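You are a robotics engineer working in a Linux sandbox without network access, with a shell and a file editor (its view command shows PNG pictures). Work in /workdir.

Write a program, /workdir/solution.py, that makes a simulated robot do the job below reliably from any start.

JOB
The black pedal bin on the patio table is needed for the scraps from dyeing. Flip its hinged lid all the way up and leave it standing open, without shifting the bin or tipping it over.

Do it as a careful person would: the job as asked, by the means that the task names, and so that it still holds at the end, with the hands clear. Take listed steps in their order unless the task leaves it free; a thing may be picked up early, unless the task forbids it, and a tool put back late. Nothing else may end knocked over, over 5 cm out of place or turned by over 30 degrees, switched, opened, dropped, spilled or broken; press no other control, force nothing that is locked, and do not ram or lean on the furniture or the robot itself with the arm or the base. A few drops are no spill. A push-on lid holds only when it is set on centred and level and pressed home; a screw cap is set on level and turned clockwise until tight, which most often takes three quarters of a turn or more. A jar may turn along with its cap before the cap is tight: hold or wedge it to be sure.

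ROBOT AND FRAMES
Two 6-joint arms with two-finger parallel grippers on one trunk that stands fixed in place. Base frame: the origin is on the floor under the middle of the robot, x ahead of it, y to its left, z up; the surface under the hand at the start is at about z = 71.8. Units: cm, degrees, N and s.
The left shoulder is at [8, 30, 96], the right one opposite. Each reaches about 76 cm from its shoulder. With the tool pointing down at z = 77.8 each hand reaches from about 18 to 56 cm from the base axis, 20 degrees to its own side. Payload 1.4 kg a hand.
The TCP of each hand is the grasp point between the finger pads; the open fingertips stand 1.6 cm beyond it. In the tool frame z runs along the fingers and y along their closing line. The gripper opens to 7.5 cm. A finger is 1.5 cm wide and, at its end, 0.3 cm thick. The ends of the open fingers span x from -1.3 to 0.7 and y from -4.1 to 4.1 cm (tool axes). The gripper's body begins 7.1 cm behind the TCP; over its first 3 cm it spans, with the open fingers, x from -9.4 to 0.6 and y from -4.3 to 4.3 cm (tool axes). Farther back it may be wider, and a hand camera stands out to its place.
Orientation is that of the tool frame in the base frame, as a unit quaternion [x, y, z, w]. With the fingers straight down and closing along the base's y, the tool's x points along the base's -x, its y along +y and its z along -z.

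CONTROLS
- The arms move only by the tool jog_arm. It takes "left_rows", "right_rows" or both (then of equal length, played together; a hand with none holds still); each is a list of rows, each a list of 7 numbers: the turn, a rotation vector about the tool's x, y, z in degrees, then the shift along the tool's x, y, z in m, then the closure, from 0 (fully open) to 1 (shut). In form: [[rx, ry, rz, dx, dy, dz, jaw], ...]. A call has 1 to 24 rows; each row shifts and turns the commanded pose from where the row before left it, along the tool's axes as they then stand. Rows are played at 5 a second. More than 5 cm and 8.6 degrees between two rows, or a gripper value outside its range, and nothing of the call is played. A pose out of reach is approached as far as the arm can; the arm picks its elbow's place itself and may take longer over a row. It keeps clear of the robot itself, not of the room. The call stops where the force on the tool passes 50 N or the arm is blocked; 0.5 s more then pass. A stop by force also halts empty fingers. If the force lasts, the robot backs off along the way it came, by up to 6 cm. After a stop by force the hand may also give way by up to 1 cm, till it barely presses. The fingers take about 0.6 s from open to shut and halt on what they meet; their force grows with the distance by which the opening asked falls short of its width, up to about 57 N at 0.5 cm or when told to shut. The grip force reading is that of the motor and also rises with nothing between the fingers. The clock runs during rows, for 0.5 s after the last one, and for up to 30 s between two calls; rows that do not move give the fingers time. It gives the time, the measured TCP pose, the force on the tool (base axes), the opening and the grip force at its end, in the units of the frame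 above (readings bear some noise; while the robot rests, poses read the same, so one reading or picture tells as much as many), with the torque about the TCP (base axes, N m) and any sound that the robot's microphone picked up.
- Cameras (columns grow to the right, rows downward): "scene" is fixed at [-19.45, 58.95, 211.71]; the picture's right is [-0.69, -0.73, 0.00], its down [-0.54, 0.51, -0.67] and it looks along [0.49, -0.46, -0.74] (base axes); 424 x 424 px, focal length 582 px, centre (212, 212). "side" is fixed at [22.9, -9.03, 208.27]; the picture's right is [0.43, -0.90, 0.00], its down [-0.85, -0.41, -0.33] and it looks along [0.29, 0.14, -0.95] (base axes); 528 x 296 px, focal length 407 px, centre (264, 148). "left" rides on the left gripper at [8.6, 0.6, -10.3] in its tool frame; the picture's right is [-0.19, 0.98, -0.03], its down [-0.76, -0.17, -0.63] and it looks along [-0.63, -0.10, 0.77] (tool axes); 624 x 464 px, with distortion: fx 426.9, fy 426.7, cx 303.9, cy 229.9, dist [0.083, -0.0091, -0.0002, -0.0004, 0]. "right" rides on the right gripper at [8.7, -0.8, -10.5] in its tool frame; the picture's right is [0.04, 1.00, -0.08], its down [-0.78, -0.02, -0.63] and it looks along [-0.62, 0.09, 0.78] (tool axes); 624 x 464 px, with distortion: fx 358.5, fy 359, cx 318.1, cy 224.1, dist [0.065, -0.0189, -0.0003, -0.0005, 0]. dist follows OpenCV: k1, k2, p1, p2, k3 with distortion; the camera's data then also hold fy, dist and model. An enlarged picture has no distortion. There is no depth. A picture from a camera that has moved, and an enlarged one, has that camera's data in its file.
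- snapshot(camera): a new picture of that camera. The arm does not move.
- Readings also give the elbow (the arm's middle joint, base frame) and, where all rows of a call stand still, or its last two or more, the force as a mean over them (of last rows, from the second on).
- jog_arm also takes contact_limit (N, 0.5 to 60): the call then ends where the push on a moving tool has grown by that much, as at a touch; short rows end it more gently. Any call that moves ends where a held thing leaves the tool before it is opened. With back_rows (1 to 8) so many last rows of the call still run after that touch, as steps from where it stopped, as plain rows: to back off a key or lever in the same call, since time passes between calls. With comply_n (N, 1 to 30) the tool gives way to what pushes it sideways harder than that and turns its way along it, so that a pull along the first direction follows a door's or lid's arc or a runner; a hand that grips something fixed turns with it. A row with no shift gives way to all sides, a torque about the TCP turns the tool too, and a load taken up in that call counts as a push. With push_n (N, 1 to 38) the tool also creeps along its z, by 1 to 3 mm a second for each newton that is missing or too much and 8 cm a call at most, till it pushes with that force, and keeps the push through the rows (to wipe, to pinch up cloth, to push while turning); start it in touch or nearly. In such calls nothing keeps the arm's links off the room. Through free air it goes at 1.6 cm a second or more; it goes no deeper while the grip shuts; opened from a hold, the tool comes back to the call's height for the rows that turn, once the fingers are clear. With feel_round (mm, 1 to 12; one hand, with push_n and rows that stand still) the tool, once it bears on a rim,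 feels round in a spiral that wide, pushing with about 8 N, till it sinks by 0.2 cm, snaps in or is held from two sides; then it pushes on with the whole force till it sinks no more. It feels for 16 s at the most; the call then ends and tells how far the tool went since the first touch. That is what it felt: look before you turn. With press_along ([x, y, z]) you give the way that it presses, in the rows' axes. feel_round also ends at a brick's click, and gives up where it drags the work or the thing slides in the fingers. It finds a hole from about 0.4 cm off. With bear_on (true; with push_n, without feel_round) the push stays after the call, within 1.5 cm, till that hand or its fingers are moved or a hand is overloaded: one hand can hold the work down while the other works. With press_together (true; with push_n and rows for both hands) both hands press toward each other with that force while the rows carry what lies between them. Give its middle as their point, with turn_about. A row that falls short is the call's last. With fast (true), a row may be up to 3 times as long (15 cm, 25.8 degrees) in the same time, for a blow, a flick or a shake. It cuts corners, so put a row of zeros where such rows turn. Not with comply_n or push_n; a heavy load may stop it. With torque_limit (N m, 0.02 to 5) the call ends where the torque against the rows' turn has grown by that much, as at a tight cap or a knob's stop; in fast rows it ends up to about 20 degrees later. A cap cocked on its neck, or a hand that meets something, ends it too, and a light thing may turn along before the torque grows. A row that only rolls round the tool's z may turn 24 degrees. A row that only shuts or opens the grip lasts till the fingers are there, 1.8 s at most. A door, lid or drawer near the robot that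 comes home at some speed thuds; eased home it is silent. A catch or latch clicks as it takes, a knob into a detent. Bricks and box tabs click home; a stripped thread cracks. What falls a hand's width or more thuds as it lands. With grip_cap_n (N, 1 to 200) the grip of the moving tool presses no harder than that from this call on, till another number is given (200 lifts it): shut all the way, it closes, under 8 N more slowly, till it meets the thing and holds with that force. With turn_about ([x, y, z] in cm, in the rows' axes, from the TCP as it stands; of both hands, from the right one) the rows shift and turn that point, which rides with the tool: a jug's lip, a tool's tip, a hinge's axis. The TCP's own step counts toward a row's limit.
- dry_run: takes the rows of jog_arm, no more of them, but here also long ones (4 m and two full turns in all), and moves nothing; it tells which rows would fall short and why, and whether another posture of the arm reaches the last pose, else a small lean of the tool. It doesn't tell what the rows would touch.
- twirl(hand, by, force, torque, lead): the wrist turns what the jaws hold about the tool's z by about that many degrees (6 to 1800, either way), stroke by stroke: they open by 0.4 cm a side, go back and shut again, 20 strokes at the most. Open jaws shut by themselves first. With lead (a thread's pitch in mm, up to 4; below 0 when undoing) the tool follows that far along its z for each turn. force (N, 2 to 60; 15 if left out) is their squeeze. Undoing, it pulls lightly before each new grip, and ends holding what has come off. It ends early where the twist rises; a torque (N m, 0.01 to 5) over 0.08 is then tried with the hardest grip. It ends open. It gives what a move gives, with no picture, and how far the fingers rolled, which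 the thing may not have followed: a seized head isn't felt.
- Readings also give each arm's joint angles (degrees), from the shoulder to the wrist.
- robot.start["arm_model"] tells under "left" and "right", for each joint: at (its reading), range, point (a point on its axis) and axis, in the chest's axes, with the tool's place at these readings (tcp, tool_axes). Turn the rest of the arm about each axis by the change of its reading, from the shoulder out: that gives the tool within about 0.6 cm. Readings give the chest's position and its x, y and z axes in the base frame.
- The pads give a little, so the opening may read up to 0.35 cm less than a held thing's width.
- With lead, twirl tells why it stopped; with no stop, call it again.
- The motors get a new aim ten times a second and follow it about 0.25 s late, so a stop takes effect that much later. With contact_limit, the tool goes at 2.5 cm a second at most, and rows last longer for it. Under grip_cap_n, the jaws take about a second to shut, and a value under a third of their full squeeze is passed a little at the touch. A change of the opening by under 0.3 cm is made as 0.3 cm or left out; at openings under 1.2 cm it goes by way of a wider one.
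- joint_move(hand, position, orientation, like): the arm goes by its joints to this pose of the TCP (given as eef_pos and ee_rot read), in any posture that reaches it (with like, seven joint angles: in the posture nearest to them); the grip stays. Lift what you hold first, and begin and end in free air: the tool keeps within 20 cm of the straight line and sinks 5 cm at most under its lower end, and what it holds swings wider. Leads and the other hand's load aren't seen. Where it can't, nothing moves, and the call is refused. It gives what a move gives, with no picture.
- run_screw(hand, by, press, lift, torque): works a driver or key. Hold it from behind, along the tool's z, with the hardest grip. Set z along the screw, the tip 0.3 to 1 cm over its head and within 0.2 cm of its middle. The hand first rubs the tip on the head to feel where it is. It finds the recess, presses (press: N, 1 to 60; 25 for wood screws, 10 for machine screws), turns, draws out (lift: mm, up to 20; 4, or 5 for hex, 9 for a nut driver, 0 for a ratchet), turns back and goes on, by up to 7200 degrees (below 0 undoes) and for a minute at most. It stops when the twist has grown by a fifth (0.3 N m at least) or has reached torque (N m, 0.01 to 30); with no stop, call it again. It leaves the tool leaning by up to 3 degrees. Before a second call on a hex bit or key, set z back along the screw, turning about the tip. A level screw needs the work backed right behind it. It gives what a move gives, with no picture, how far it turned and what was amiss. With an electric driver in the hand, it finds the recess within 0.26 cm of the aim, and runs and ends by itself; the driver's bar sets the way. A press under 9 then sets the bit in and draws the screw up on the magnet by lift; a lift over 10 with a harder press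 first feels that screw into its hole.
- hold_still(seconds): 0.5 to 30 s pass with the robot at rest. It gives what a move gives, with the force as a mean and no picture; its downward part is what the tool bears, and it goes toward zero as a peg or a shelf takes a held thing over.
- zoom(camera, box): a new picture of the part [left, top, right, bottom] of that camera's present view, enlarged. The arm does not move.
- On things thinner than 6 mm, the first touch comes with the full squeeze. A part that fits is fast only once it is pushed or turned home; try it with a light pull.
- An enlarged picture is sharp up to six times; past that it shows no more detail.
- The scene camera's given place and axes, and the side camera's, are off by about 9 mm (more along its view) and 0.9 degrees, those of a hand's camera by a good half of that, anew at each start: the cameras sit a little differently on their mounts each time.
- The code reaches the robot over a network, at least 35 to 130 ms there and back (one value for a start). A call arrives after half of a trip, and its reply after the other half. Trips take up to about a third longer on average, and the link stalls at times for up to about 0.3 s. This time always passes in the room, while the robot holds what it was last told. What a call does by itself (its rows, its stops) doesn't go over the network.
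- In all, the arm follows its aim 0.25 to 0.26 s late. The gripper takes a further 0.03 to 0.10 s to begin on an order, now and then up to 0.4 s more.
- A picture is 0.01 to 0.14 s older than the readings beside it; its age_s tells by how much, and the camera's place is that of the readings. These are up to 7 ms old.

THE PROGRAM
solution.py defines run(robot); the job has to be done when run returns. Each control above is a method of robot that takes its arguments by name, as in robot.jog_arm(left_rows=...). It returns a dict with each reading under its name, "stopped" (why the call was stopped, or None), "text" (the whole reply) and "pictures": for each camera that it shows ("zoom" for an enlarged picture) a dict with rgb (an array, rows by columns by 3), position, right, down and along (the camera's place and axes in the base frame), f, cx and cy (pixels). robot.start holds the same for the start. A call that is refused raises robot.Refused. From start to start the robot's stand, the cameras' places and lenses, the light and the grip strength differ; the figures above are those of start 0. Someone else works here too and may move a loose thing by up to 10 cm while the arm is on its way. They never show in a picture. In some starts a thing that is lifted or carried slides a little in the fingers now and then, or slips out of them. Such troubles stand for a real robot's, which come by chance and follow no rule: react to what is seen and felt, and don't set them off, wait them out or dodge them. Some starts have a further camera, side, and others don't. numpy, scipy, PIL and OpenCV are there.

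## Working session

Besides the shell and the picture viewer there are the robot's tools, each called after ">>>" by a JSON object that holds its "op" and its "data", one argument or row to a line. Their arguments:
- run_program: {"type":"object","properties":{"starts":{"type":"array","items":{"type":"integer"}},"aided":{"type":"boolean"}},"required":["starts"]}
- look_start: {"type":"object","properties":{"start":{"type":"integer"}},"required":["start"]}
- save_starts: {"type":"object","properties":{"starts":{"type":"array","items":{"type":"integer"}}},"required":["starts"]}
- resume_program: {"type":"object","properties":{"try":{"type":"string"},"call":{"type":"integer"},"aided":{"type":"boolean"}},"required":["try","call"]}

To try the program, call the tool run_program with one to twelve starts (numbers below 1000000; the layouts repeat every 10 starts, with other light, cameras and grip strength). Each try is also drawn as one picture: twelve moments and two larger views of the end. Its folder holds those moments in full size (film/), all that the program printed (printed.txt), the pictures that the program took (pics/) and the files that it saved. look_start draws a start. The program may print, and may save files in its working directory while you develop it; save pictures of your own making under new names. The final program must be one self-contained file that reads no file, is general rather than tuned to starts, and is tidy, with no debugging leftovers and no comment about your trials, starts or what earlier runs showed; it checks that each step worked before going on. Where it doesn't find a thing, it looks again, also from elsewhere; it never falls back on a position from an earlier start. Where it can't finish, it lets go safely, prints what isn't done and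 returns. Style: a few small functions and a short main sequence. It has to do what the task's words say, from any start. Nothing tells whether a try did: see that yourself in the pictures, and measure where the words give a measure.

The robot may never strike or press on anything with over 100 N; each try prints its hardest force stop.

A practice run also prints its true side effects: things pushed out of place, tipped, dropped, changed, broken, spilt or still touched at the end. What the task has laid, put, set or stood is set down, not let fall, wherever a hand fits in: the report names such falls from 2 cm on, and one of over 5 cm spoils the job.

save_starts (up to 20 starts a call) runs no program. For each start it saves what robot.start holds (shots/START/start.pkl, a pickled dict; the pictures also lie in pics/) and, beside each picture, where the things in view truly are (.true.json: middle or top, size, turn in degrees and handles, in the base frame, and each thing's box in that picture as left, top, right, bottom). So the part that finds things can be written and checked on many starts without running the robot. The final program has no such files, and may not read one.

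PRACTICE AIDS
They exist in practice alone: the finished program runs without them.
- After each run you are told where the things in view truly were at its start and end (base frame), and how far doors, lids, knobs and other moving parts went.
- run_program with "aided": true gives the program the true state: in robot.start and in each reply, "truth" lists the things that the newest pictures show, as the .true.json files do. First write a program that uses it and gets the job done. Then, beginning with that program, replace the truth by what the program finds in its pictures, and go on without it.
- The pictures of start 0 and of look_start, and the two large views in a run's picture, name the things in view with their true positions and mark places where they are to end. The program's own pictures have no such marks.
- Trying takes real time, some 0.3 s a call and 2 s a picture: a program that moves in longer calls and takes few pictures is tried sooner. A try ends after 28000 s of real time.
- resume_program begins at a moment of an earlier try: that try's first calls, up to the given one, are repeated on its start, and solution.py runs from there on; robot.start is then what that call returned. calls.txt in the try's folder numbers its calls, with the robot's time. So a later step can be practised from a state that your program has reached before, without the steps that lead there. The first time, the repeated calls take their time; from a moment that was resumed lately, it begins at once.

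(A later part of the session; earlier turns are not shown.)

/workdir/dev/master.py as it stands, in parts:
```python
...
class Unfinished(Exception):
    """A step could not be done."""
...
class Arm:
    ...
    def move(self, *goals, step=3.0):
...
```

>>> {"op": "run_program", "data": {
  "starts": [130,241,352,463,574,685,796,807,1018,1129]
}}

```text
start 130: the program ran to its end; ended at 65 s after 45 calls; force stops 0; side effects: none; picture: runs/014_start130/film.png
truly, at the start (base frame, cm): pedal bin lid middle [55.2, 7.5, 108.1], turned to -0.0 degrees (shut 0.0, open 94.0); yellow nozzle cap middle [47.0, 44.8, 83.4], turned -81.0 degrees; large white rubber band middle [36.0, 39.0, 71.9], its own corners [[33.6, 41.3, 71.9], [35.9, 36.0, 71.9], [38.9, 37.0, 71.9], [35.9, 42.1, 71.9]], 100% lying open; yellow dye bottle middle [47.0, 44.8, 77.3], turned -81.0 degrees; purple nozzle cap middle [49.1, 51.7, 83.4], turned 25.0 degrees; large white rubber band middle [33.9, 46.8, 71.9], its own corners [[31.3, 44.8, 71.9], [37.1, 45.4, 71.9], [35.7, 49.0, 71.9], [31.5, 48.6, 71.9]], 100% lying open; purple dye bottle middle [49.1, 51.7, 77.3], turned 25.0 degrees; large white rubber band middle [42.4, 50.4, 71.9], its own corners [[41.9, 53.5, 71.9], [39.2, 49.1, 71.9], [42.4, 47.3, 71.9], [46.0, 51.5, 71.9]], 100% lying open; pedal bin middle [55.2, 7.6, 89.0], turned -1.0 degrees; pedal middle [54.9, -7.4, 75.7], turned to -0.0 degrees (shut 0.0, open 6.0); funnel middle [39.3, 62.3, 78.0], turned 25.0 degrees; white nozzle cap middle [56.9, 62.1, 83.4], turned -127.0 degrees; empty squeeze bottle middle [56.9, 62.1, 77.3], turned -127.0 degrees; torn card hang tab middle [75.2, -42.5, 72.7], its own corners [[72.8, -38.6, 72.3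], [71.6, -44.3, 72.3], [78.0, -47.9, 72.0], [79.5, -40.4, 72.0]], 100% lying open
truly, at the end (base frame, cm): pedal bin lid middle [55.6, 22.4, 119.2], turned to 94.0 degrees (shut 0.0, open 94.0); purple nozzle cap middle [49.1, 51.7, 83.4], turned 25.0 degrees; large white rubber band middle [36.0, 39.0, 71.9], its own corners [[33.6, 41.3, 71.9], [35.9, 36.0, 71.9], [38.9, 37.0, 71.9], [35.9, 42.1, 71.9]], 100% lying open; yellow dye bottle middle [47.0, 44.8, 77.3], turned -81.0 degrees
truly, parts that move: pedal bin lid turns from 0 (shut) to 94 (open) degrees: -0 at the start, -0 to 94 on the way, 94 at the end; pedal turns from 0 (shut) to 6 (open) degrees: -0 at the start, -0 to -0 on the way, -0 at the end
Done: the lid stands at 94.8 degrees, the bin moved 0.00 cm.

start 241: the program ran to its end; ended at 67 s after 47 calls; force stops 0; side effects: none; picture: runs/014_start241/film.png
truly, at the start (base frame, cm): pedal bin lid middle [50.2, 3.2, 107.7], turned to -0.0 degrees (shut 0.0, open 94.0); yellow nozzle cap middle [40.5, 40.1, 83.0], turned -79.0 degrees; yellow dye bottle middle [40.5, 40.1, 76.8], turned -79.0 degrees; large white rubber band middle [29.8, 34.0, 71.4], its own corners [[27.2, 36.1, 71.4], [29.8, 30.9, 71.4], [32.7, 32.0, 71.4], [29.6, 37.0, 71.4]], 100% lying open; purple nozzle cap middle [42.6, 49.5, 83.0], turned 12.0 degrees; purple dye bottle middle [42.6, 49.5, 76.8], turned 12.0 degrees; large white rubber band middle [35.6, 45.5, 71.4], its own corners [[35.0, 48.7, 71.4], [32.5, 44.1, 71.4], [35.8, 42.5, 71.4], [39.3, 46.8, 71.4]], 100% lying open; pedal middle [50.5, -11.7, 75.2], turned to -0.0 degrees (shut 0.0, open 6.0); funnel middle [32.9, 55.7, 77.6], turned -3.0 degrees; pedal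 bin middle [50.2, 3.3, 88.6], turned 1.0 degrees; white nozzle cap middle [48.0, 59.4, 83.0], turned -57.0 degrees; empty squeeze bottle middle [48.0, 59.4, 76.8], turned -57.0 degrees; torn card hang tab middle [72.1, -46.0, 72.3], its own corners [[69.5, -42.2, 71.8], [68.6, -47.9, 71.8], [75.2, -51.2, 71.6], [76.3, -43.7, 71.6]], 100% lying open
truly, at the end (base frame, cm): pedal bin lid middle [49.9, 18.1, 118.7], turned to 94.0 degrees (shut 0.0, open 94.0); purple nozzle cap middle [42.6, 49.5, 83.0], turned 12.0 degrees; large white rubber band middle [29.8, 34.0, 71.4], its own corners [[27.2, 36.1, 71.4], [29.8, 30.9, 71.4], [32.7, 32.0, 71.4], [29.6, 37.0, 71.4]], 100% lying open; purple dye bottle middle [42.6, 49.5, 76.8], turned 12.0 degrees; funnel middle [32.9, 55.7, 77.6], turned -3.0 degrees
truly, parts that move: pedal bin lid turns from 0 (shut) to 94 (open) degrees: -0 at the start, -0 to 94 on the way, 94 at the end; pedal turns from 0 (shut) to 6 (open) degrees: -0 at the start, -0 to -0 on the way, -0 at the end
Done: the lid stands at 94.0 degrees, the bin moved 0.01 cm.

start 352: the program ran to its end; ended at 71 s after 49 calls; force stops 0; side effects: none; picture: runs/014_start352/film.png
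truly, at the start (base frame, cm): pedal bin lid middle [53.9, 3.1, 108.9], turned to -0.0 degrees (shut 0.0, open 94.0); yellow nozzle cap middle [49.4, 41.0, 84.3], turned -87.0 degrees; large white rubber band middle [37.8, 36.4, 72.7], its own corners [[35.6, 38.8, 72.7], [37.5, 33.3, 72.7], [40.5, 34.0, 72.7], [38.1, 39.4, 72.7]], 100% lying open; yellow dye bottle middle [49.4, 41.0, 78.1], turned -87.0 degrees; large white rubber band middle [36.5, 44.3, 72.7], its own corners [[33.7, 42.6, 72.7], [39.5, 42.6, 72.7], [38.5, 46.3, 72.7], [34.3, 46.3, 72.7]], 100% lying open; large white rubber band middle [45.3, 47.0, 72.7], its own corners [[45.1, 50.2, 72.7], [42.0, 46.1, 72.7], [45.0, 44.0, 72.7], [49.0, 47.8, 72.7]], 100% lying open; pedal middle [52.1, -11.7, 76.5], turned to -0.0 degrees (shut 0.0, open 6.0); purple dye bottle middle [59.3, 43.7, 78.1], turned 29.0 degrees; funnel middle [41.9, 59.0, 78.9], turned 3.0 degrees; pedal bin middle [53.9, 3.2, 89.9], turned -7.0 degrees; white nozzle cap middle [61.2, 58.6, 84.3], turned -66.0 degrees; empty squeeze bottle middle [61.2, 58.6, 78.1], turned -66.0 degrees
truly, at the end (base frame, cm): pedal bin lid middle [55.7, 17.9, 120.0], turned to 94.0 degrees (shut 0.0, open 94.0); large white rubber band middle [37.8, 36.4, 72.7], its own corners [[35.6, 38.8, 72.7], [37.5, 33.3, 72.7], [40.5, 34.0, 72.7], [38.1, 39.4, 72.7]], 100% lying open; large white rubber band middle [36.5, 44.3, 72.7], its own corners [[33.7, 42.6, 72.7], [39.5, 42.6, 72.7], [38.5, 46.3, 72.7], [34.3, 46.3, 72.7]], 100% lying open
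truly, parts that move: pedal bin lid turns from 0 (shut) to 94 (open) degrees: -0 at the start, -0 to 94 on the way, 94 at the end; pedal turns from 0 (shut) to 6 (open) degrees: -0 at the start, -0 to -0 on the way, -0 at the end
Done: the lid stands at 94.6 degrees, the bin moved 0.03 cm.

start 463: the program ran to its end; ended at 66 s after 43 calls; force stops 0; side effects: none; picture: runs/014_start463/film.png
truly, at the start (base frame, cm): pedal bin lid middle [54.5, 5.2, 108.5], turned to -0.0 degrees (shut 0.0, open 94.0); yellow nozzle cap middle [42.8, 41.6, 83.8], turned -76.0 degrees; yellow dye bottle middle [42.8, 41.6, 77.7], turned -76.0 degrees; large white rubber band middle [32.4, 34.8, 72.3], its own corners [[29.7, 36.8, 72.3], [32.6, 31.8, 72.3], [35.4, 33.0, 72.3], [32.0, 37.9, 72.3]], 100% lying open; purple nozzle cap middle [48.9, 50.8, 83.8], turned -7.0 degrees; large white rubber band middle [37.6, 46.7, 72.3], its own corners [[36.8, 49.8, 72.3], [34.6, 45.1, 72.3], [38.0, 43.7, 72.3], [41.2, 48.2, 72.3]], 100% lying open; purple dye bottle middle [48.9, 50.8, 77.7], turned -7.0 degrees; pedal middle [55.6, -9.6, 76.1], turned to -0.0 degrees (shut 0.0, open 6.0); pedal bin middle [54.5, 5.3, 89.4], turned 4.0 degrees; white nozzle cap middle [49.7, 58.5, 83.8], turned -28.0 degrees; empty squeeze bottle middle [49.7, 58.5, 77.7], turned -28.0 degrees; torn card hang tab middle [79.1, -42.6, 73.2], its own corners [[76.3, -39.0, 72.7], [75.7, -44.8, 72.7], [82.4, -47.7, 72.4], [83.2, -40.2, 72.4]], 100% lying open
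truly, at the end (base frame, cm): pedal bin lid middle [53.4, 20.1, 119.6], turned to 94.0 degrees (shut 0.0, open 94.0); yellow nozzle cap middle [42.8, 41.6, 83.8], turned -76.0 degrees; yellow dye bottle middle [42.8, 41.6, 77.7], turned -76.0 degrees; large white rubber band middle [32.4, 34.8, 72.3], its own corners [[29.7, 36.8, 72.3], [32.6, 31.8, 72.3], [35.4, 33.0, 72.3], [32.0, 37.9, 72.3]], 100% lying open; purple nozzle cap middle [48.9, 50.8, 83.8], turned -7.0 degrees; large white rubber band middle [37.6, 46.7, 72.3], its own corners [[36.8, 49.8, 72.3], [34.6, 45.1, 72.3], [38.0, 43.7, 72.3], [41.2, 48.2, 72.3]], 100% lying open
truly, parts that move: pedal bin lid turns from 0 (shut) to 94 (open) degrees: -0 at the start, -0 to 94 on the way, 94 at the end; pedal turns from 0 (shut) to 6 (open) degrees: -0 at the start, -0 to -0 on the way, -0 at the end
Done: the lid stands at 95.1 degrees, the bin moved 0.01 cm.

start 574: the program ran to its end; ended at 67 s after 47 calls; force stops 0; side effects: none; picture: runs/014_start574/film.png
truly, at the start (base frame, cm): pedal bin lid middle [57.3, 9.2, 109.1], turned to -0.0 degrees (shut 0.0, open 94.0); yellow nozzle cap middle [47.5, 46.1, 84.4], turned -79.0 degrees; large white rubber band middle [36.7, 39.9, 72.8], its own corners [[34.2, 42.0, 72.8], [36.8, 36.8, 72.8], [39.7, 38.0, 72.8], [36.5, 42.9, 72.8]], 100% lying open; yellow dye bottle middle [47.5, 46.1, 78.2], turned -79.0 degrees; large white rubber band middle [34.3, 47.5, 72.8], its own corners [[31.7, 45.5, 72.8], [37.5, 46.3, 72.8], [36.0, 49.9, 72.8], [31.8, 49.2, 72.8]], 100% lying open; purple nozzle cap middle [53.2, 50.7, 84.4], turned -16.0 degrees; large white rubber band middle [42.6, 51.5, 72.8], its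 own corners [[41.9, 54.6, 72.8], [39.4, 50.1, 72.8], [42.8, 48.4, 72.8], [46.2, 52.8, 72.8]], 100% lying open; purple dye bottle middle [53.2, 50.7, 78.2], turned -16.0 degrees; pedal bin middle [57.3, 9.3, 90.0], turned 1.0 degrees; pedal middle [57.6, -5.7, 76.6], turned to -0.0 degrees (shut 0.0, open 6.0); white nozzle cap middle [53.9, 59.5, 84.4], turned -45.0 degrees; empty squeeze bottle middle [53.9, 59.5, 78.2], turned -45.0 degrees; funnel middle [38.9, 63.9, 79.0], turned 28.0 degrees; torn card hang tab middle [79.3, -39.9, 73.7], its own corners [[76.7, -36.2, 73.2], [75.8, -41.9, 73.2], [82.4, -45.2, 73.0], [83.5, -37.7, 73.0]], 100% lying open
truly, at the end (base frame, cm): pedal bin lid middle [57.0, 24.1, 120.1], turned to 94.0 degrees (shut 0.0, open 94.0); yellow nozzle cap middle [47.5, 46.1, 84.4], turned -79.0 degrees; large white rubber band middle [36.7, 39.9, 72.8], its own corners [[34.2, 42.0, 72.8], [36.8, 36.8, 72.8], [39.7, 38.0, 72.8], [36.5, 42.9, 72.8]], 100% lying open; purple nozzle cap middle [53.2, 50.7, 84.4], turned -16.0 degrees; yellow dye bottle middle [47.5, 46.1, 78.2], turned -79.0 degrees; large white rubber band middle [34.3, 47.5, 72.8], its own corners [[31.7, 45.5, 72.8], [37.5, 46.3, 72.8], [36.0, 49.9, 72.8], [31.8, 49.2, 72.8]], 100% lying open
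truly, parts that move: pedal bin lid turns from 0 (shut) to 94 (open) degrees: -0 at the start, -0 to 94 on the way, 94 at the end; pedal turns from 0 (shut) to 6 (open) degrees: -0 at the start, -0 to -0 on the way, -0 at the end
Done: the lid stands at 94.6 degrees, the bin moved 0.03 cm.

start 685: the program ran to its end; ended at 67 s after 47 calls; force stops 0; side effects: none; picture: runs/014_start685/film.png
truly, at the start (base frame, cm): pedal bin lid middle [59.4, 9.0, 109.0], turned to -0.0 degrees (shut 0.0, open 94.0); large white rubber band middle [39.7, 40.3, 72.7], its own corners [[37.3, 42.5, 72.7], [39.7, 37.2, 72.7], [42.6, 38.2, 72.7], [39.6, 43.3, 72.7]], 100% lying open; yellow nozzle cap middle [50.7, 46.1, 84.3], turned -80.0 degrees; yellow dye bottle middle [50.7, 46.1, 78.1], turned -80.0 degrees; large white rubber band middle [37.5, 48.0, 72.7], its own corners [[34.9, 46.0, 72.7], [40.7, 46.7, 72.7], [39.3, 50.2, 72.7], [35.1, 49.7, 72.7]], 100% lying open; large white rubber band middle [45.9, 51.7, 72.7], its own corners [[45.4, 54.8, 72.7], [42.8, 50.4, 72.7], [46.0, 48.6, 72.7], [49.6, 52.8, 72.7]], 100% lying open; pedal bin middle [59.4, 9.1, 89.9], turned 0.0 degrees; purple nozzle cap middle [60.4, 51.5, 84.3], turned 21.0 degrees; purple dye bottle middle [60.4, 51.5, 78.1], turned 21.0 degrees; pedal middle [59.3, -5.9, 76.5], turned to -0.0 degrees (shut 0.0, open 6.0); funnel middle [41.3, 63.2, 78.9], turned 10.0 degrees; white nozzle cap middle [53.4, 62.8, 84.3], turned -130.0 degrees; empty squeeze bottle middle [53.4, 62.8, 78.1], turned -130.0 degrees; torn card hang tab middle [80.0, -40.8, 73.6], its own corners [[77.5, -36.9, 73.1], [76.4, -42.6, 73.1], [82.9, -46.1, 72.9], [84.3, -38.6, 72.9]], 100%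 lying open
truly, at the end (base frame, cm): pedal bin lid middle [59.5, 23.9, 120.0], turned to 94.0 degrees (shut 0.0, open 94.0); yellow nozzle cap middle [50.7, 46.1, 84.3], turned -80.0 degrees; large white rubber band middle [37.5, 48.0, 72.7], its own corners [[34.9, 46.0, 72.7], [40.7, 46.7, 72.7], [39.3, 50.2, 72.7], [35.1, 49.7, 72.7]], 100% lying open; yellow dye bottle middle [50.7, 46.1, 78.1], turned -80.0 degrees
truly, parts that move: pedal bin lid turns from 0 (shut) to 94 (open) degrees: -0 at the start, -0 to 94 on the way, 94 at the end; pedal turns from 0 (shut) to 6 (open) degrees: -0 at the start, -0 to -0 on the way, -0 at the end
Done: the lid stands at 94.1 degrees, the bin moved 0.01 cm.

start 796: the program ran to its end; ended at 70 s after 47 calls; force stops 0; side effects: none; picture: runs/014_start796/film.png
truly, at the start (base frame, cm): pedal bin lid middle [58.5, 11.8, 107.8], turned to -0.0 degrees (shut 0.0, open 94.0); yellow nozzle cap middle [45.8, 47.7, 83.1], turned -74.0 degrees; large white rubber band middle [35.6, 40.7, 71.6], its own corners [[32.9, 42.6, 71.6], [35.9, 37.6, 71.6], [38.7, 39.0, 71.6], [35.1, 43.7, 71.6]], 100% lying open; yellow dye bottle middle [45.8, 47.7, 76.9], turned -74.0 degrees; purple nozzle cap middle [51.2, 53.6, 83.1], turned 21.0 degrees; pedal bin middle [58.5, 11.9, 88.7], turned 6.0 degrees; large white rubber band middle [40.5, 52.7, 71.6], its own corners [[39.6, 55.8, 71.6], [37.5, 51.1, 71.6], [40.9, 49.7, 71.6], [44.0, 54.3, 71.6]], 100% lying open; purple dye bottle middle [51.2, 53.6, 76.9], turned 21.0 degrees; pedal middle [60.1, -3.1, 75.4], turned to -0.0 degrees (shut 0.0, open 6.0); funnel middle [34.6, 63.7, 77.7], turned 16.0 degrees; white nozzle cap middle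 [45.5, 68.1, 83.1], turned -137.0 degrees; empty squeeze bottle middle [45.5, 68.1, 76.9], turned -137.0 degrees
truly, at the end (base frame, cm): pedal bin lid middle [57.0, 26.6, 118.8], turned to 94.0 degrees (shut 0.0, open 94.0); yellow nozzle cap middle [45.8, 47.7, 83.1], turned -74.0 degrees; large white rubber band middle [35.6, 40.7, 71.6], its own corners [[32.9, 42.6, 71.6], [35.9, 37.6, 71.6], [38.7, 39.0, 71.6], [35.1, 43.7, 71.6]], 100% lying open; yellow dye bottle middle [45.8, 47.7, 76.9], turned -74.0 degrees; purple nozzle cap middle [51.2, 53.6, 83.1], turned 21.0 degrees
truly, parts that move: pedal bin lid turns from 0 (shut) to 94 (open) degrees: -0 at the start, -0 to 94 on the way, 94 at the end; pedal turns from 0 (shut) to 6 (open) degrees: -0 at the start, -0 to -0 on the way, -0 at the end
Done: the lid stands at 93.6 degrees, the bin moved 0.01 cm.

start 807: the program ran to its end; ended at 68 s after 47 calls; force stops 0; side effects: none; picture: runs/014_start807/film.png
truly, at the start (base frame, cm): pedal bin lid middle [50.7, 10.9, 108.4], turned to -0.0 degrees (shut 0.0, open 94.0); yellow dye bottle middle [40.4, 47.7, 77.5], turned -78.0 degrees; large white rubber band middle [29.7, 41.4, 72.1], its own corners [[27.1, 43.5, 72.1], [29.8, 38.3, 72.1], [32.7, 39.5, 72.1], [29.5, 44.4, 72.1]], 100% lying open; pedal bin middle [50.7, 11.0, 89.3], turned 2.0 degrees; purple nozzle cap middle [50.8, 54.9, 83.7], turned -4.0 degrees; large white rubber band middle [27.2, 49.0, 72.1], its own corners [[24.6, 46.9, 72.1], [30.4, 47.8, 72.1], [28.8, 51.3, 72.1], [24.7, 50.6, 72.1]], 100% lying open; purple dye bottle middle [50.8, 54.9, 77.5], turned -4.0 degrees; pedal middle [51.2, -3.9, 75.9], turned to -0.0 degrees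 (shut 0.0, open 6.0); funnel middle [30.3, 64.4, 78.3], turned 12.0 degrees; white nozzle cap middle [41.0, 67.9, 83.7], turned -86.0 degrees; torn card hang tab middle [73.4, -37.8, 73.0], its own corners [[70.7, -34.1, 72.5], [69.9, -39.9, 72.5], [76.5, -43.1, 72.3], [77.6, -35.5, 72.3]], 100% lying open; empty squeeze bottle middle [41.0, 67.9, 77.5], turned -86.0 degrees; pink nozzle cap middle [83.3, -38.2, 83.7], turned -88.0 degrees
truly, at the end (base frame, cm): pedal bin lid middle [50.2, 25.9, 119.4], turned to 94.0 degrees (shut 0.0, open 94.0); yellow dye bottle middle [40.4, 47.7, 77.5], turned -78.0 degrees; large white rubber band middle [29.7, 41.4, 72.1], its own corners [[27.1, 43.5, 72.1], [29.8, 38.3, 72.1], [32.7, 39.5, 72.1], [29.5, 44.4, 72.1]], 100% lying open; purple nozzle cap middle [50.8, 54.9, 83.7], turned -4.0 degrees; large white rubber band middle [27.2, 49.0, 72.1], its own corners [[24.6, 46.9, 72.1], [30.4, 47.8, 72.1], [28.8, 51.3, 72.1], [24.7, 50.6, 72.1]], 100% lying open; pedal bin middle [50.7, 11.1, 89.3], turned 2.0 degrees
truly, parts that move: pedal bin lid turns from 0 (shut) to 94 (open) degrees: -0 at the start, -0 to 94 on the way, 94 at the end; pedal turns from 0 (shut) to 6 (open) degrees: -0 at the start, -0 to -0 on the way, -0 at the end
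Done: the lid stands at 93.4 degrees, the bin moved 0.01 cm.

start 1018: the program ran to its end; ended at 72 s after 51 calls; force stops 0; side effects: none; picture: runs/014_start1018/film.png
truly, at the start (base frame, cm): pedal bin lid middle [50.3, 0.9, 108.7], turned to -0.0 degrees (shut 0.0, open 94.0); yellow nozzle cap middle [43.2, 38.4, 84.0], turned -83.0 degrees; yellow dye bottle middle [43.2, 38.4, 77.8], turned -83.0 degrees; large white rubber band middle [32.1, 33.0, 72.5], its own corners [[29.7, 35.3, 72.5], [31.9, 29.9, 72.5], [34.9, 30.8, 72.5], [32.1, 36.0, 72.5]], 100% lying open; purple dye bottle middle [46.4, 46.8, 77.8], turned 8.0 degrees; large white rubber band middle [38.8, 44.1, 72.5], its own corners [[38.3, 47.3, 72.5], [35.5, 43.0, 72.5], [38.7, 41.1, 72.5], [42.5, 45.2, 72.5]], 100% lying open; large white rubber band middle [30.2, 40.8, 72.5], its own corners [[27.5, 38.9, 72.5], [33.3, 39.4, 72.5], [32.0, 43.0, 72.5], [27.9, 42.7, 72.5]], 100% lying open; pedal middle [49.6, -14.0, 76.3], turned to -0.0 degrees (shut 0.0, open 6.0); white nozzle cap middle [48.0, 53.6, 84.0], turned -48.0 degrees; empty squeeze bottle middle [48.0, 53.6, 77.8], turned -48.0 degrees; funnel middle [37.3, 55.3, 78.6], turned 28.0 degrees; pedal bin middle [50.3, 1.0, 89.6], turned -3.0 degrees; torn card hang tab middle [68.8, -49.7, 73.3], its own corners [[66.5, -45.7, 72.9], [65.1, -51.4, 72.9], [71.5, -55.1, 72.6], [73.1, -47.7, 72.6]], 100% lying open; pink nozzle cap middle [78.7, -50.9, 84.0], turned -93.0 degrees
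truly, at the end (base frame, cm): pedal bin lid middle [51.2, 15.8, 119.7], turned to 94.0 degrees (shut 0.0, open 94.0); yellow nozzle cap middle [43.2, 38.4, 84.0], turned -83.0 degrees; purple nozzle cap middle [46.4, 46.8, 84.0], turned 8.0 degrees; yellow dye bottle middle [43.2, 38.4, 77.8], turned -83.0 degrees; large white rubber band middle [32.1, 33.0, 72.5], its own corners [[29.7, 35.3, 72.5], [31.9, 29.9, 72.5], [34.9, 30.8, 72.5], [32.1, 36.0, 72.5]], 100% lying open; large white rubber band middle [30.2, 40.8, 72.5], its own corners [[27.5, 38.9, 72.5], [33.3, 39.4, 72.5], [32.0, 43.0, 72.5], [27.9, 42.7, 72.5]], 100% lying open; white nozzle cap middle [48.0, 53.6, 84.0], turned -48.0 degrees; purple dye bottle middle [46.4, 46.8, 77.8], turned 8.0 degrees; large white rubber band middle [38.8, 44.1, 72.5], its own corners [[38.3, 47.3, 72.5], [35.5, 43.0, 72.5], [38.7, 41.1, 72.5], [42.5, 45.2, 72.5]], 100% lying open; funnel middle [37.3, 55.3, 78.6], turned 28.0 degrees
truly, parts that move: pedal bin lid turns from 0 (shut) to 94 (open) degrees: -0 at the start, -0 to 94 on the way, 94 at the end; pedal turns from 0 (shut) to 6 (open) degrees: -0 at the start, -0 to -0 on the way, -0 at the end
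Done: the lid stands at 94.7 degrees, the bin moved 0.03 cm.

start 1129: the program ran to its end; ended at 70 s after 47 calls; force stops 0; side effects: none; picture: runs/014_start1129/film.png
truly, at the start (base frame, cm): pedal bin lid middle [51.1, 6.3, 108.1], turned to -0.0 degrees (shut 0.0, open 94.0); yellow nozzle cap middle [43.8, 43.8, 83.5], turned -83.0 degrees; yellow dye bottle middle [43.8, 43.8, 77.3], turned -83.0 degrees; large white rubber band middle [32.7, 38.3, 71.9], its own corners [[30.3, 40.6, 71.9], [32.5, 35.2, 71.9], [35.5, 36.1, 71.9], [32.6, 41.3, 71.9]], 100% lying open; large white rubber band middle [39.3, 49.5, 71.9], its own corners [[38.8, 52.7, 71.9], [36.0, 48.3, 71.9], [39.2, 46.4, 71.9], [42.9, 50.5, 71.9]], 100% lying open; pedal middle [50.5, -8.6, 75.7], turned to -0.0 degrees (shut 0.0, open 6.0); pedal bin middle [51.1, 6.4, 89.0], turned -3.0 degrees; purple nozzle cap middle [53.7, 56.5, 83.5], turned -19.0 degrees; purple dye bottle middle [53.7, 56.5, 77.3], turned -19.0 degrees; funnel middle [37.4, 60.5, 78.0], turned -16.0 degrees; white nozzle cap middle [49.6, 62.1, 83.5], turned -102.0 degrees; empty squeeze bottle middle [49.6, 62.1, 77.3], turned -102.0 degrees; torn card hang tab middle [70.0, -44.1, 72.8], its own corners [[67.6, -40.2, 72.3], [66.3, -45.9, 72.3], [72.7, -49.6, 72.0], [74.3, -42.1, 72.0]], 100% lying open; pink nozzle cap middle [79.8, -45.3, 83.5], turned -93.0 degrees; pink dye bottle middle [79.9, -45.3, 77.3], turned -93.0 degrees
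truly, at the end (base frame, cm): pedal bin lid middle [51.8, 21.2, 119.2], turned to 94.0 degrees (shut 0.0, open 94.0); large white rubber band middle [32.7, 38.3, 71.9], its own corners [[30.3, 40.6, 71.9], [32.5, 35.2, 71.9], [35.5, 36.1, 71.9], [32.6, 41.3, 71.9]], 100% lying open; large white rubber band middle [30.7, 46.1, 71.9], its own corners [[28.0, 44.2, 71.9], [33.8, 44.7, 71.9], [32.5, 48.3, 71.9], [28.4, 47.9, 71.9]], 100% lying open
truly, parts that move: pedal bin lid turns from 0 (shut) to 94 (open) degrees: -0 at the start, -0 to 94 on the way, 94 at the end; pedal turns from 0 (shut) to 6 (open) degrees: -0 at the start, -0 to -0 on the way, -0 at the end
Done: the lid stands at 93.2 degrees, the bin moved 0.02 cm.
```

View /workdir/runs/014_start807/film.png

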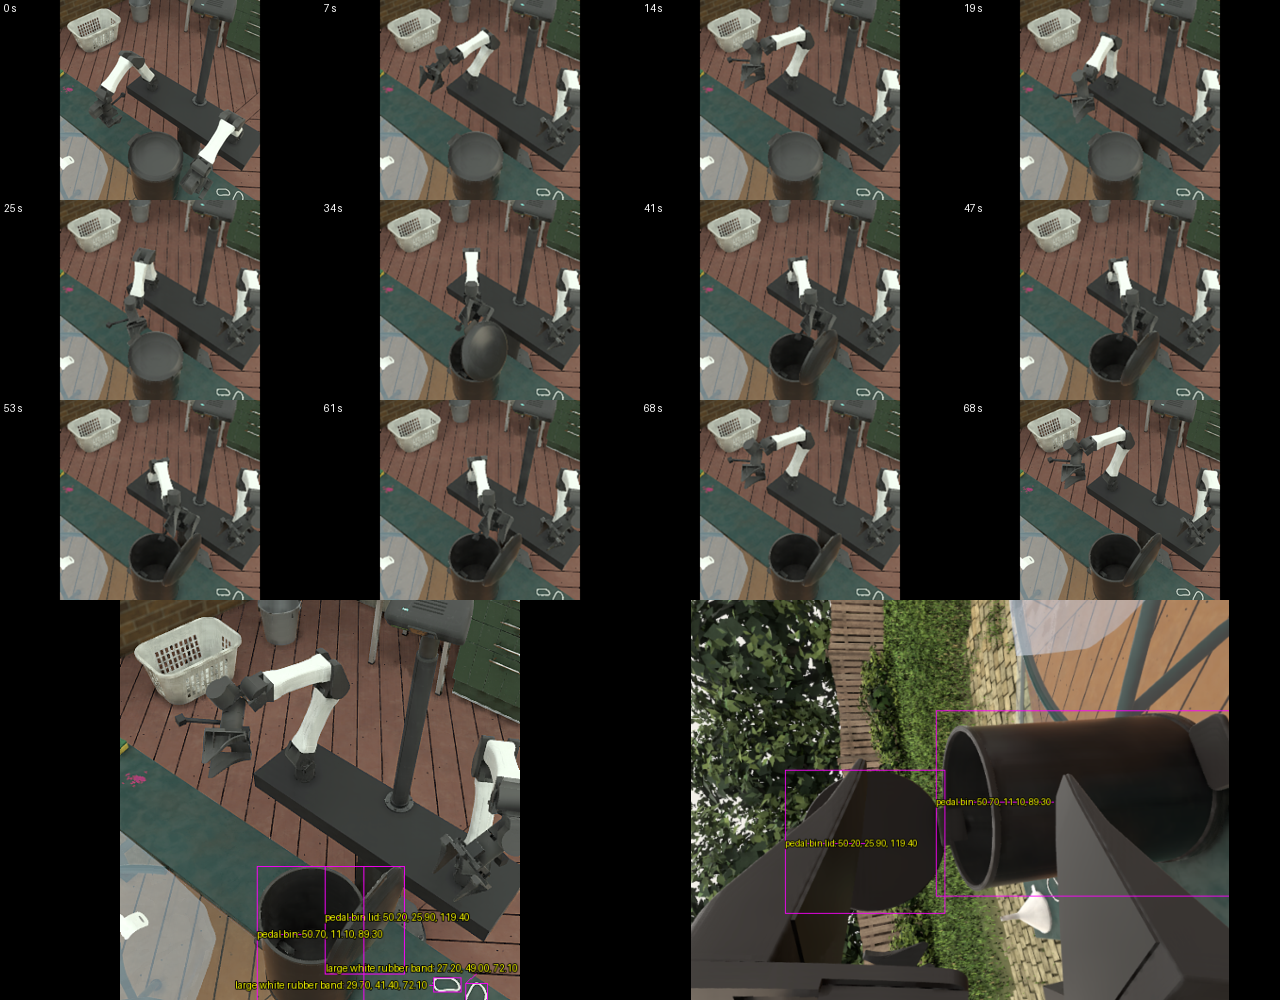

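```bash
cd /workdir; grep -il "thud" runs/014*/*.txt; cat dev/master.py dev/tail.py > solution.py; cat >> solution.py <<'E'
def lift_lid(w,watch,path):
    w.move(*map(path,range(0,57,2)),step=1.2);raise Unfinished('forced')
E
```

```text
(no output)
```

>>> {"op": "run_program", "data": {
  "starts": [26],
  "aided": true
}}

```text
start 26: the program ran to its end; ended at 56 s after 26 calls; force stops 0; side effects: bin lid was not taken as far as it goes; picture: runs/015_start26/film.png
truly, at the start (base frame, cm): pedal bin lid middle [58.5, 11.8, 107.8], turned to -0.0 degrees (shut 0.0, open 94.0); yellow nozzle cap middle [45.8, 47.7, 83.1], turned -74.0 degrees; large white rubber band middle [35.6, 40.7, 71.6], its own corners [[32.9, 42.6, 71.6], [35.9, 37.6, 71.6], [38.7, 39.0, 71.6], [35.1, 43.7, 71.6]], 100% lying open; yellow dye bottle middle [45.8, 47.7, 76.9], turned -74.0 degrees; purple nozzle cap middle [51.2, 53.6, 83.1], turned 21.0 degrees; pedal bin middle [58.5, 11.9, 88.7], turned 6.0 degrees; large white rubber band middle [40.5, 52.7, 71.6], its own corners [[39.6, 55.8, 71.6], [37.5, 51.1, 71.6], [40.9, 49.7, 71.6], [44.0, 54.3, 71.6]], 100% lying open; purple dye bottle middle [51.2, 53.6, 76.9], turned 21.0 degrees; pedal middle [60.1, -3.1, 75.4], turned to -0.0 degrees (shut 0.0, open 6.0); funnel middle [34.6, 63.7, 77.7], turned 16.0 degrees; white nozzle cap middle [45.5, 68.1, 83.1], turned -137.0 degrees; empty squeeze bottle middle [45.5, 68.1, 76.9], turned -137.0 degrees
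truly, at the end (base frame, cm): pedal bin lid middle [58.6, 11.8, 107.8], turned to -0.0 degrees (shut 0.0, open 94.0); yellow nozzle cap middle [45.8, 47.7, 83.1], turned -74.0 degrees; large white rubber band middle [35.6, 40.7, 71.6], its own corners [[32.9, 42.6, 71.6], [35.9, 37.6, 71.6], [38.7, 39.0, 71.6], [35.1, 43.7, 71.6]], 100% lying open; yellow dye bottle middle [45.8, 47.7, 76.9], turned -74.0 degrees; purple nozzle cap middle [51.2, 53.6, 83.1], turned 21.0 degrees
truly, parts that move: pedal bin lid turns from 0 (shut) to 94 (open) degrees: -0 at the start, -0 to 53.6 on the way, -0 at the end; pedal turns from 0 (shut) to 6 (open) degrees: -0 at the start, -0 to -0 on the way, -0 at the end
Not done, the lid was not left standing at its stop: forced
```

```bash
cd /workdir; cp dev/master.py solution.py; cat runs/015*/log.txt; tail -n 12 runs/015*/calls.txt | cut -c1-90
```

```text
see0.92 see0.95 . . . . up 0.0(53.5)
15 23.8 s jog_arm
16 23.8 s snapshot
17 29.2 s jog_arm
18 31.2 s jog_arm
19 32.2 s jog_arm
20 32.2 s snapshot
21 38.5 s jog_arm
22 43.8 s jog_arm
23 49.2 s jog_arm
24 52.0 s jog_arm
25 53.7 s jog_arm
26 56.3 s jog_arm
```

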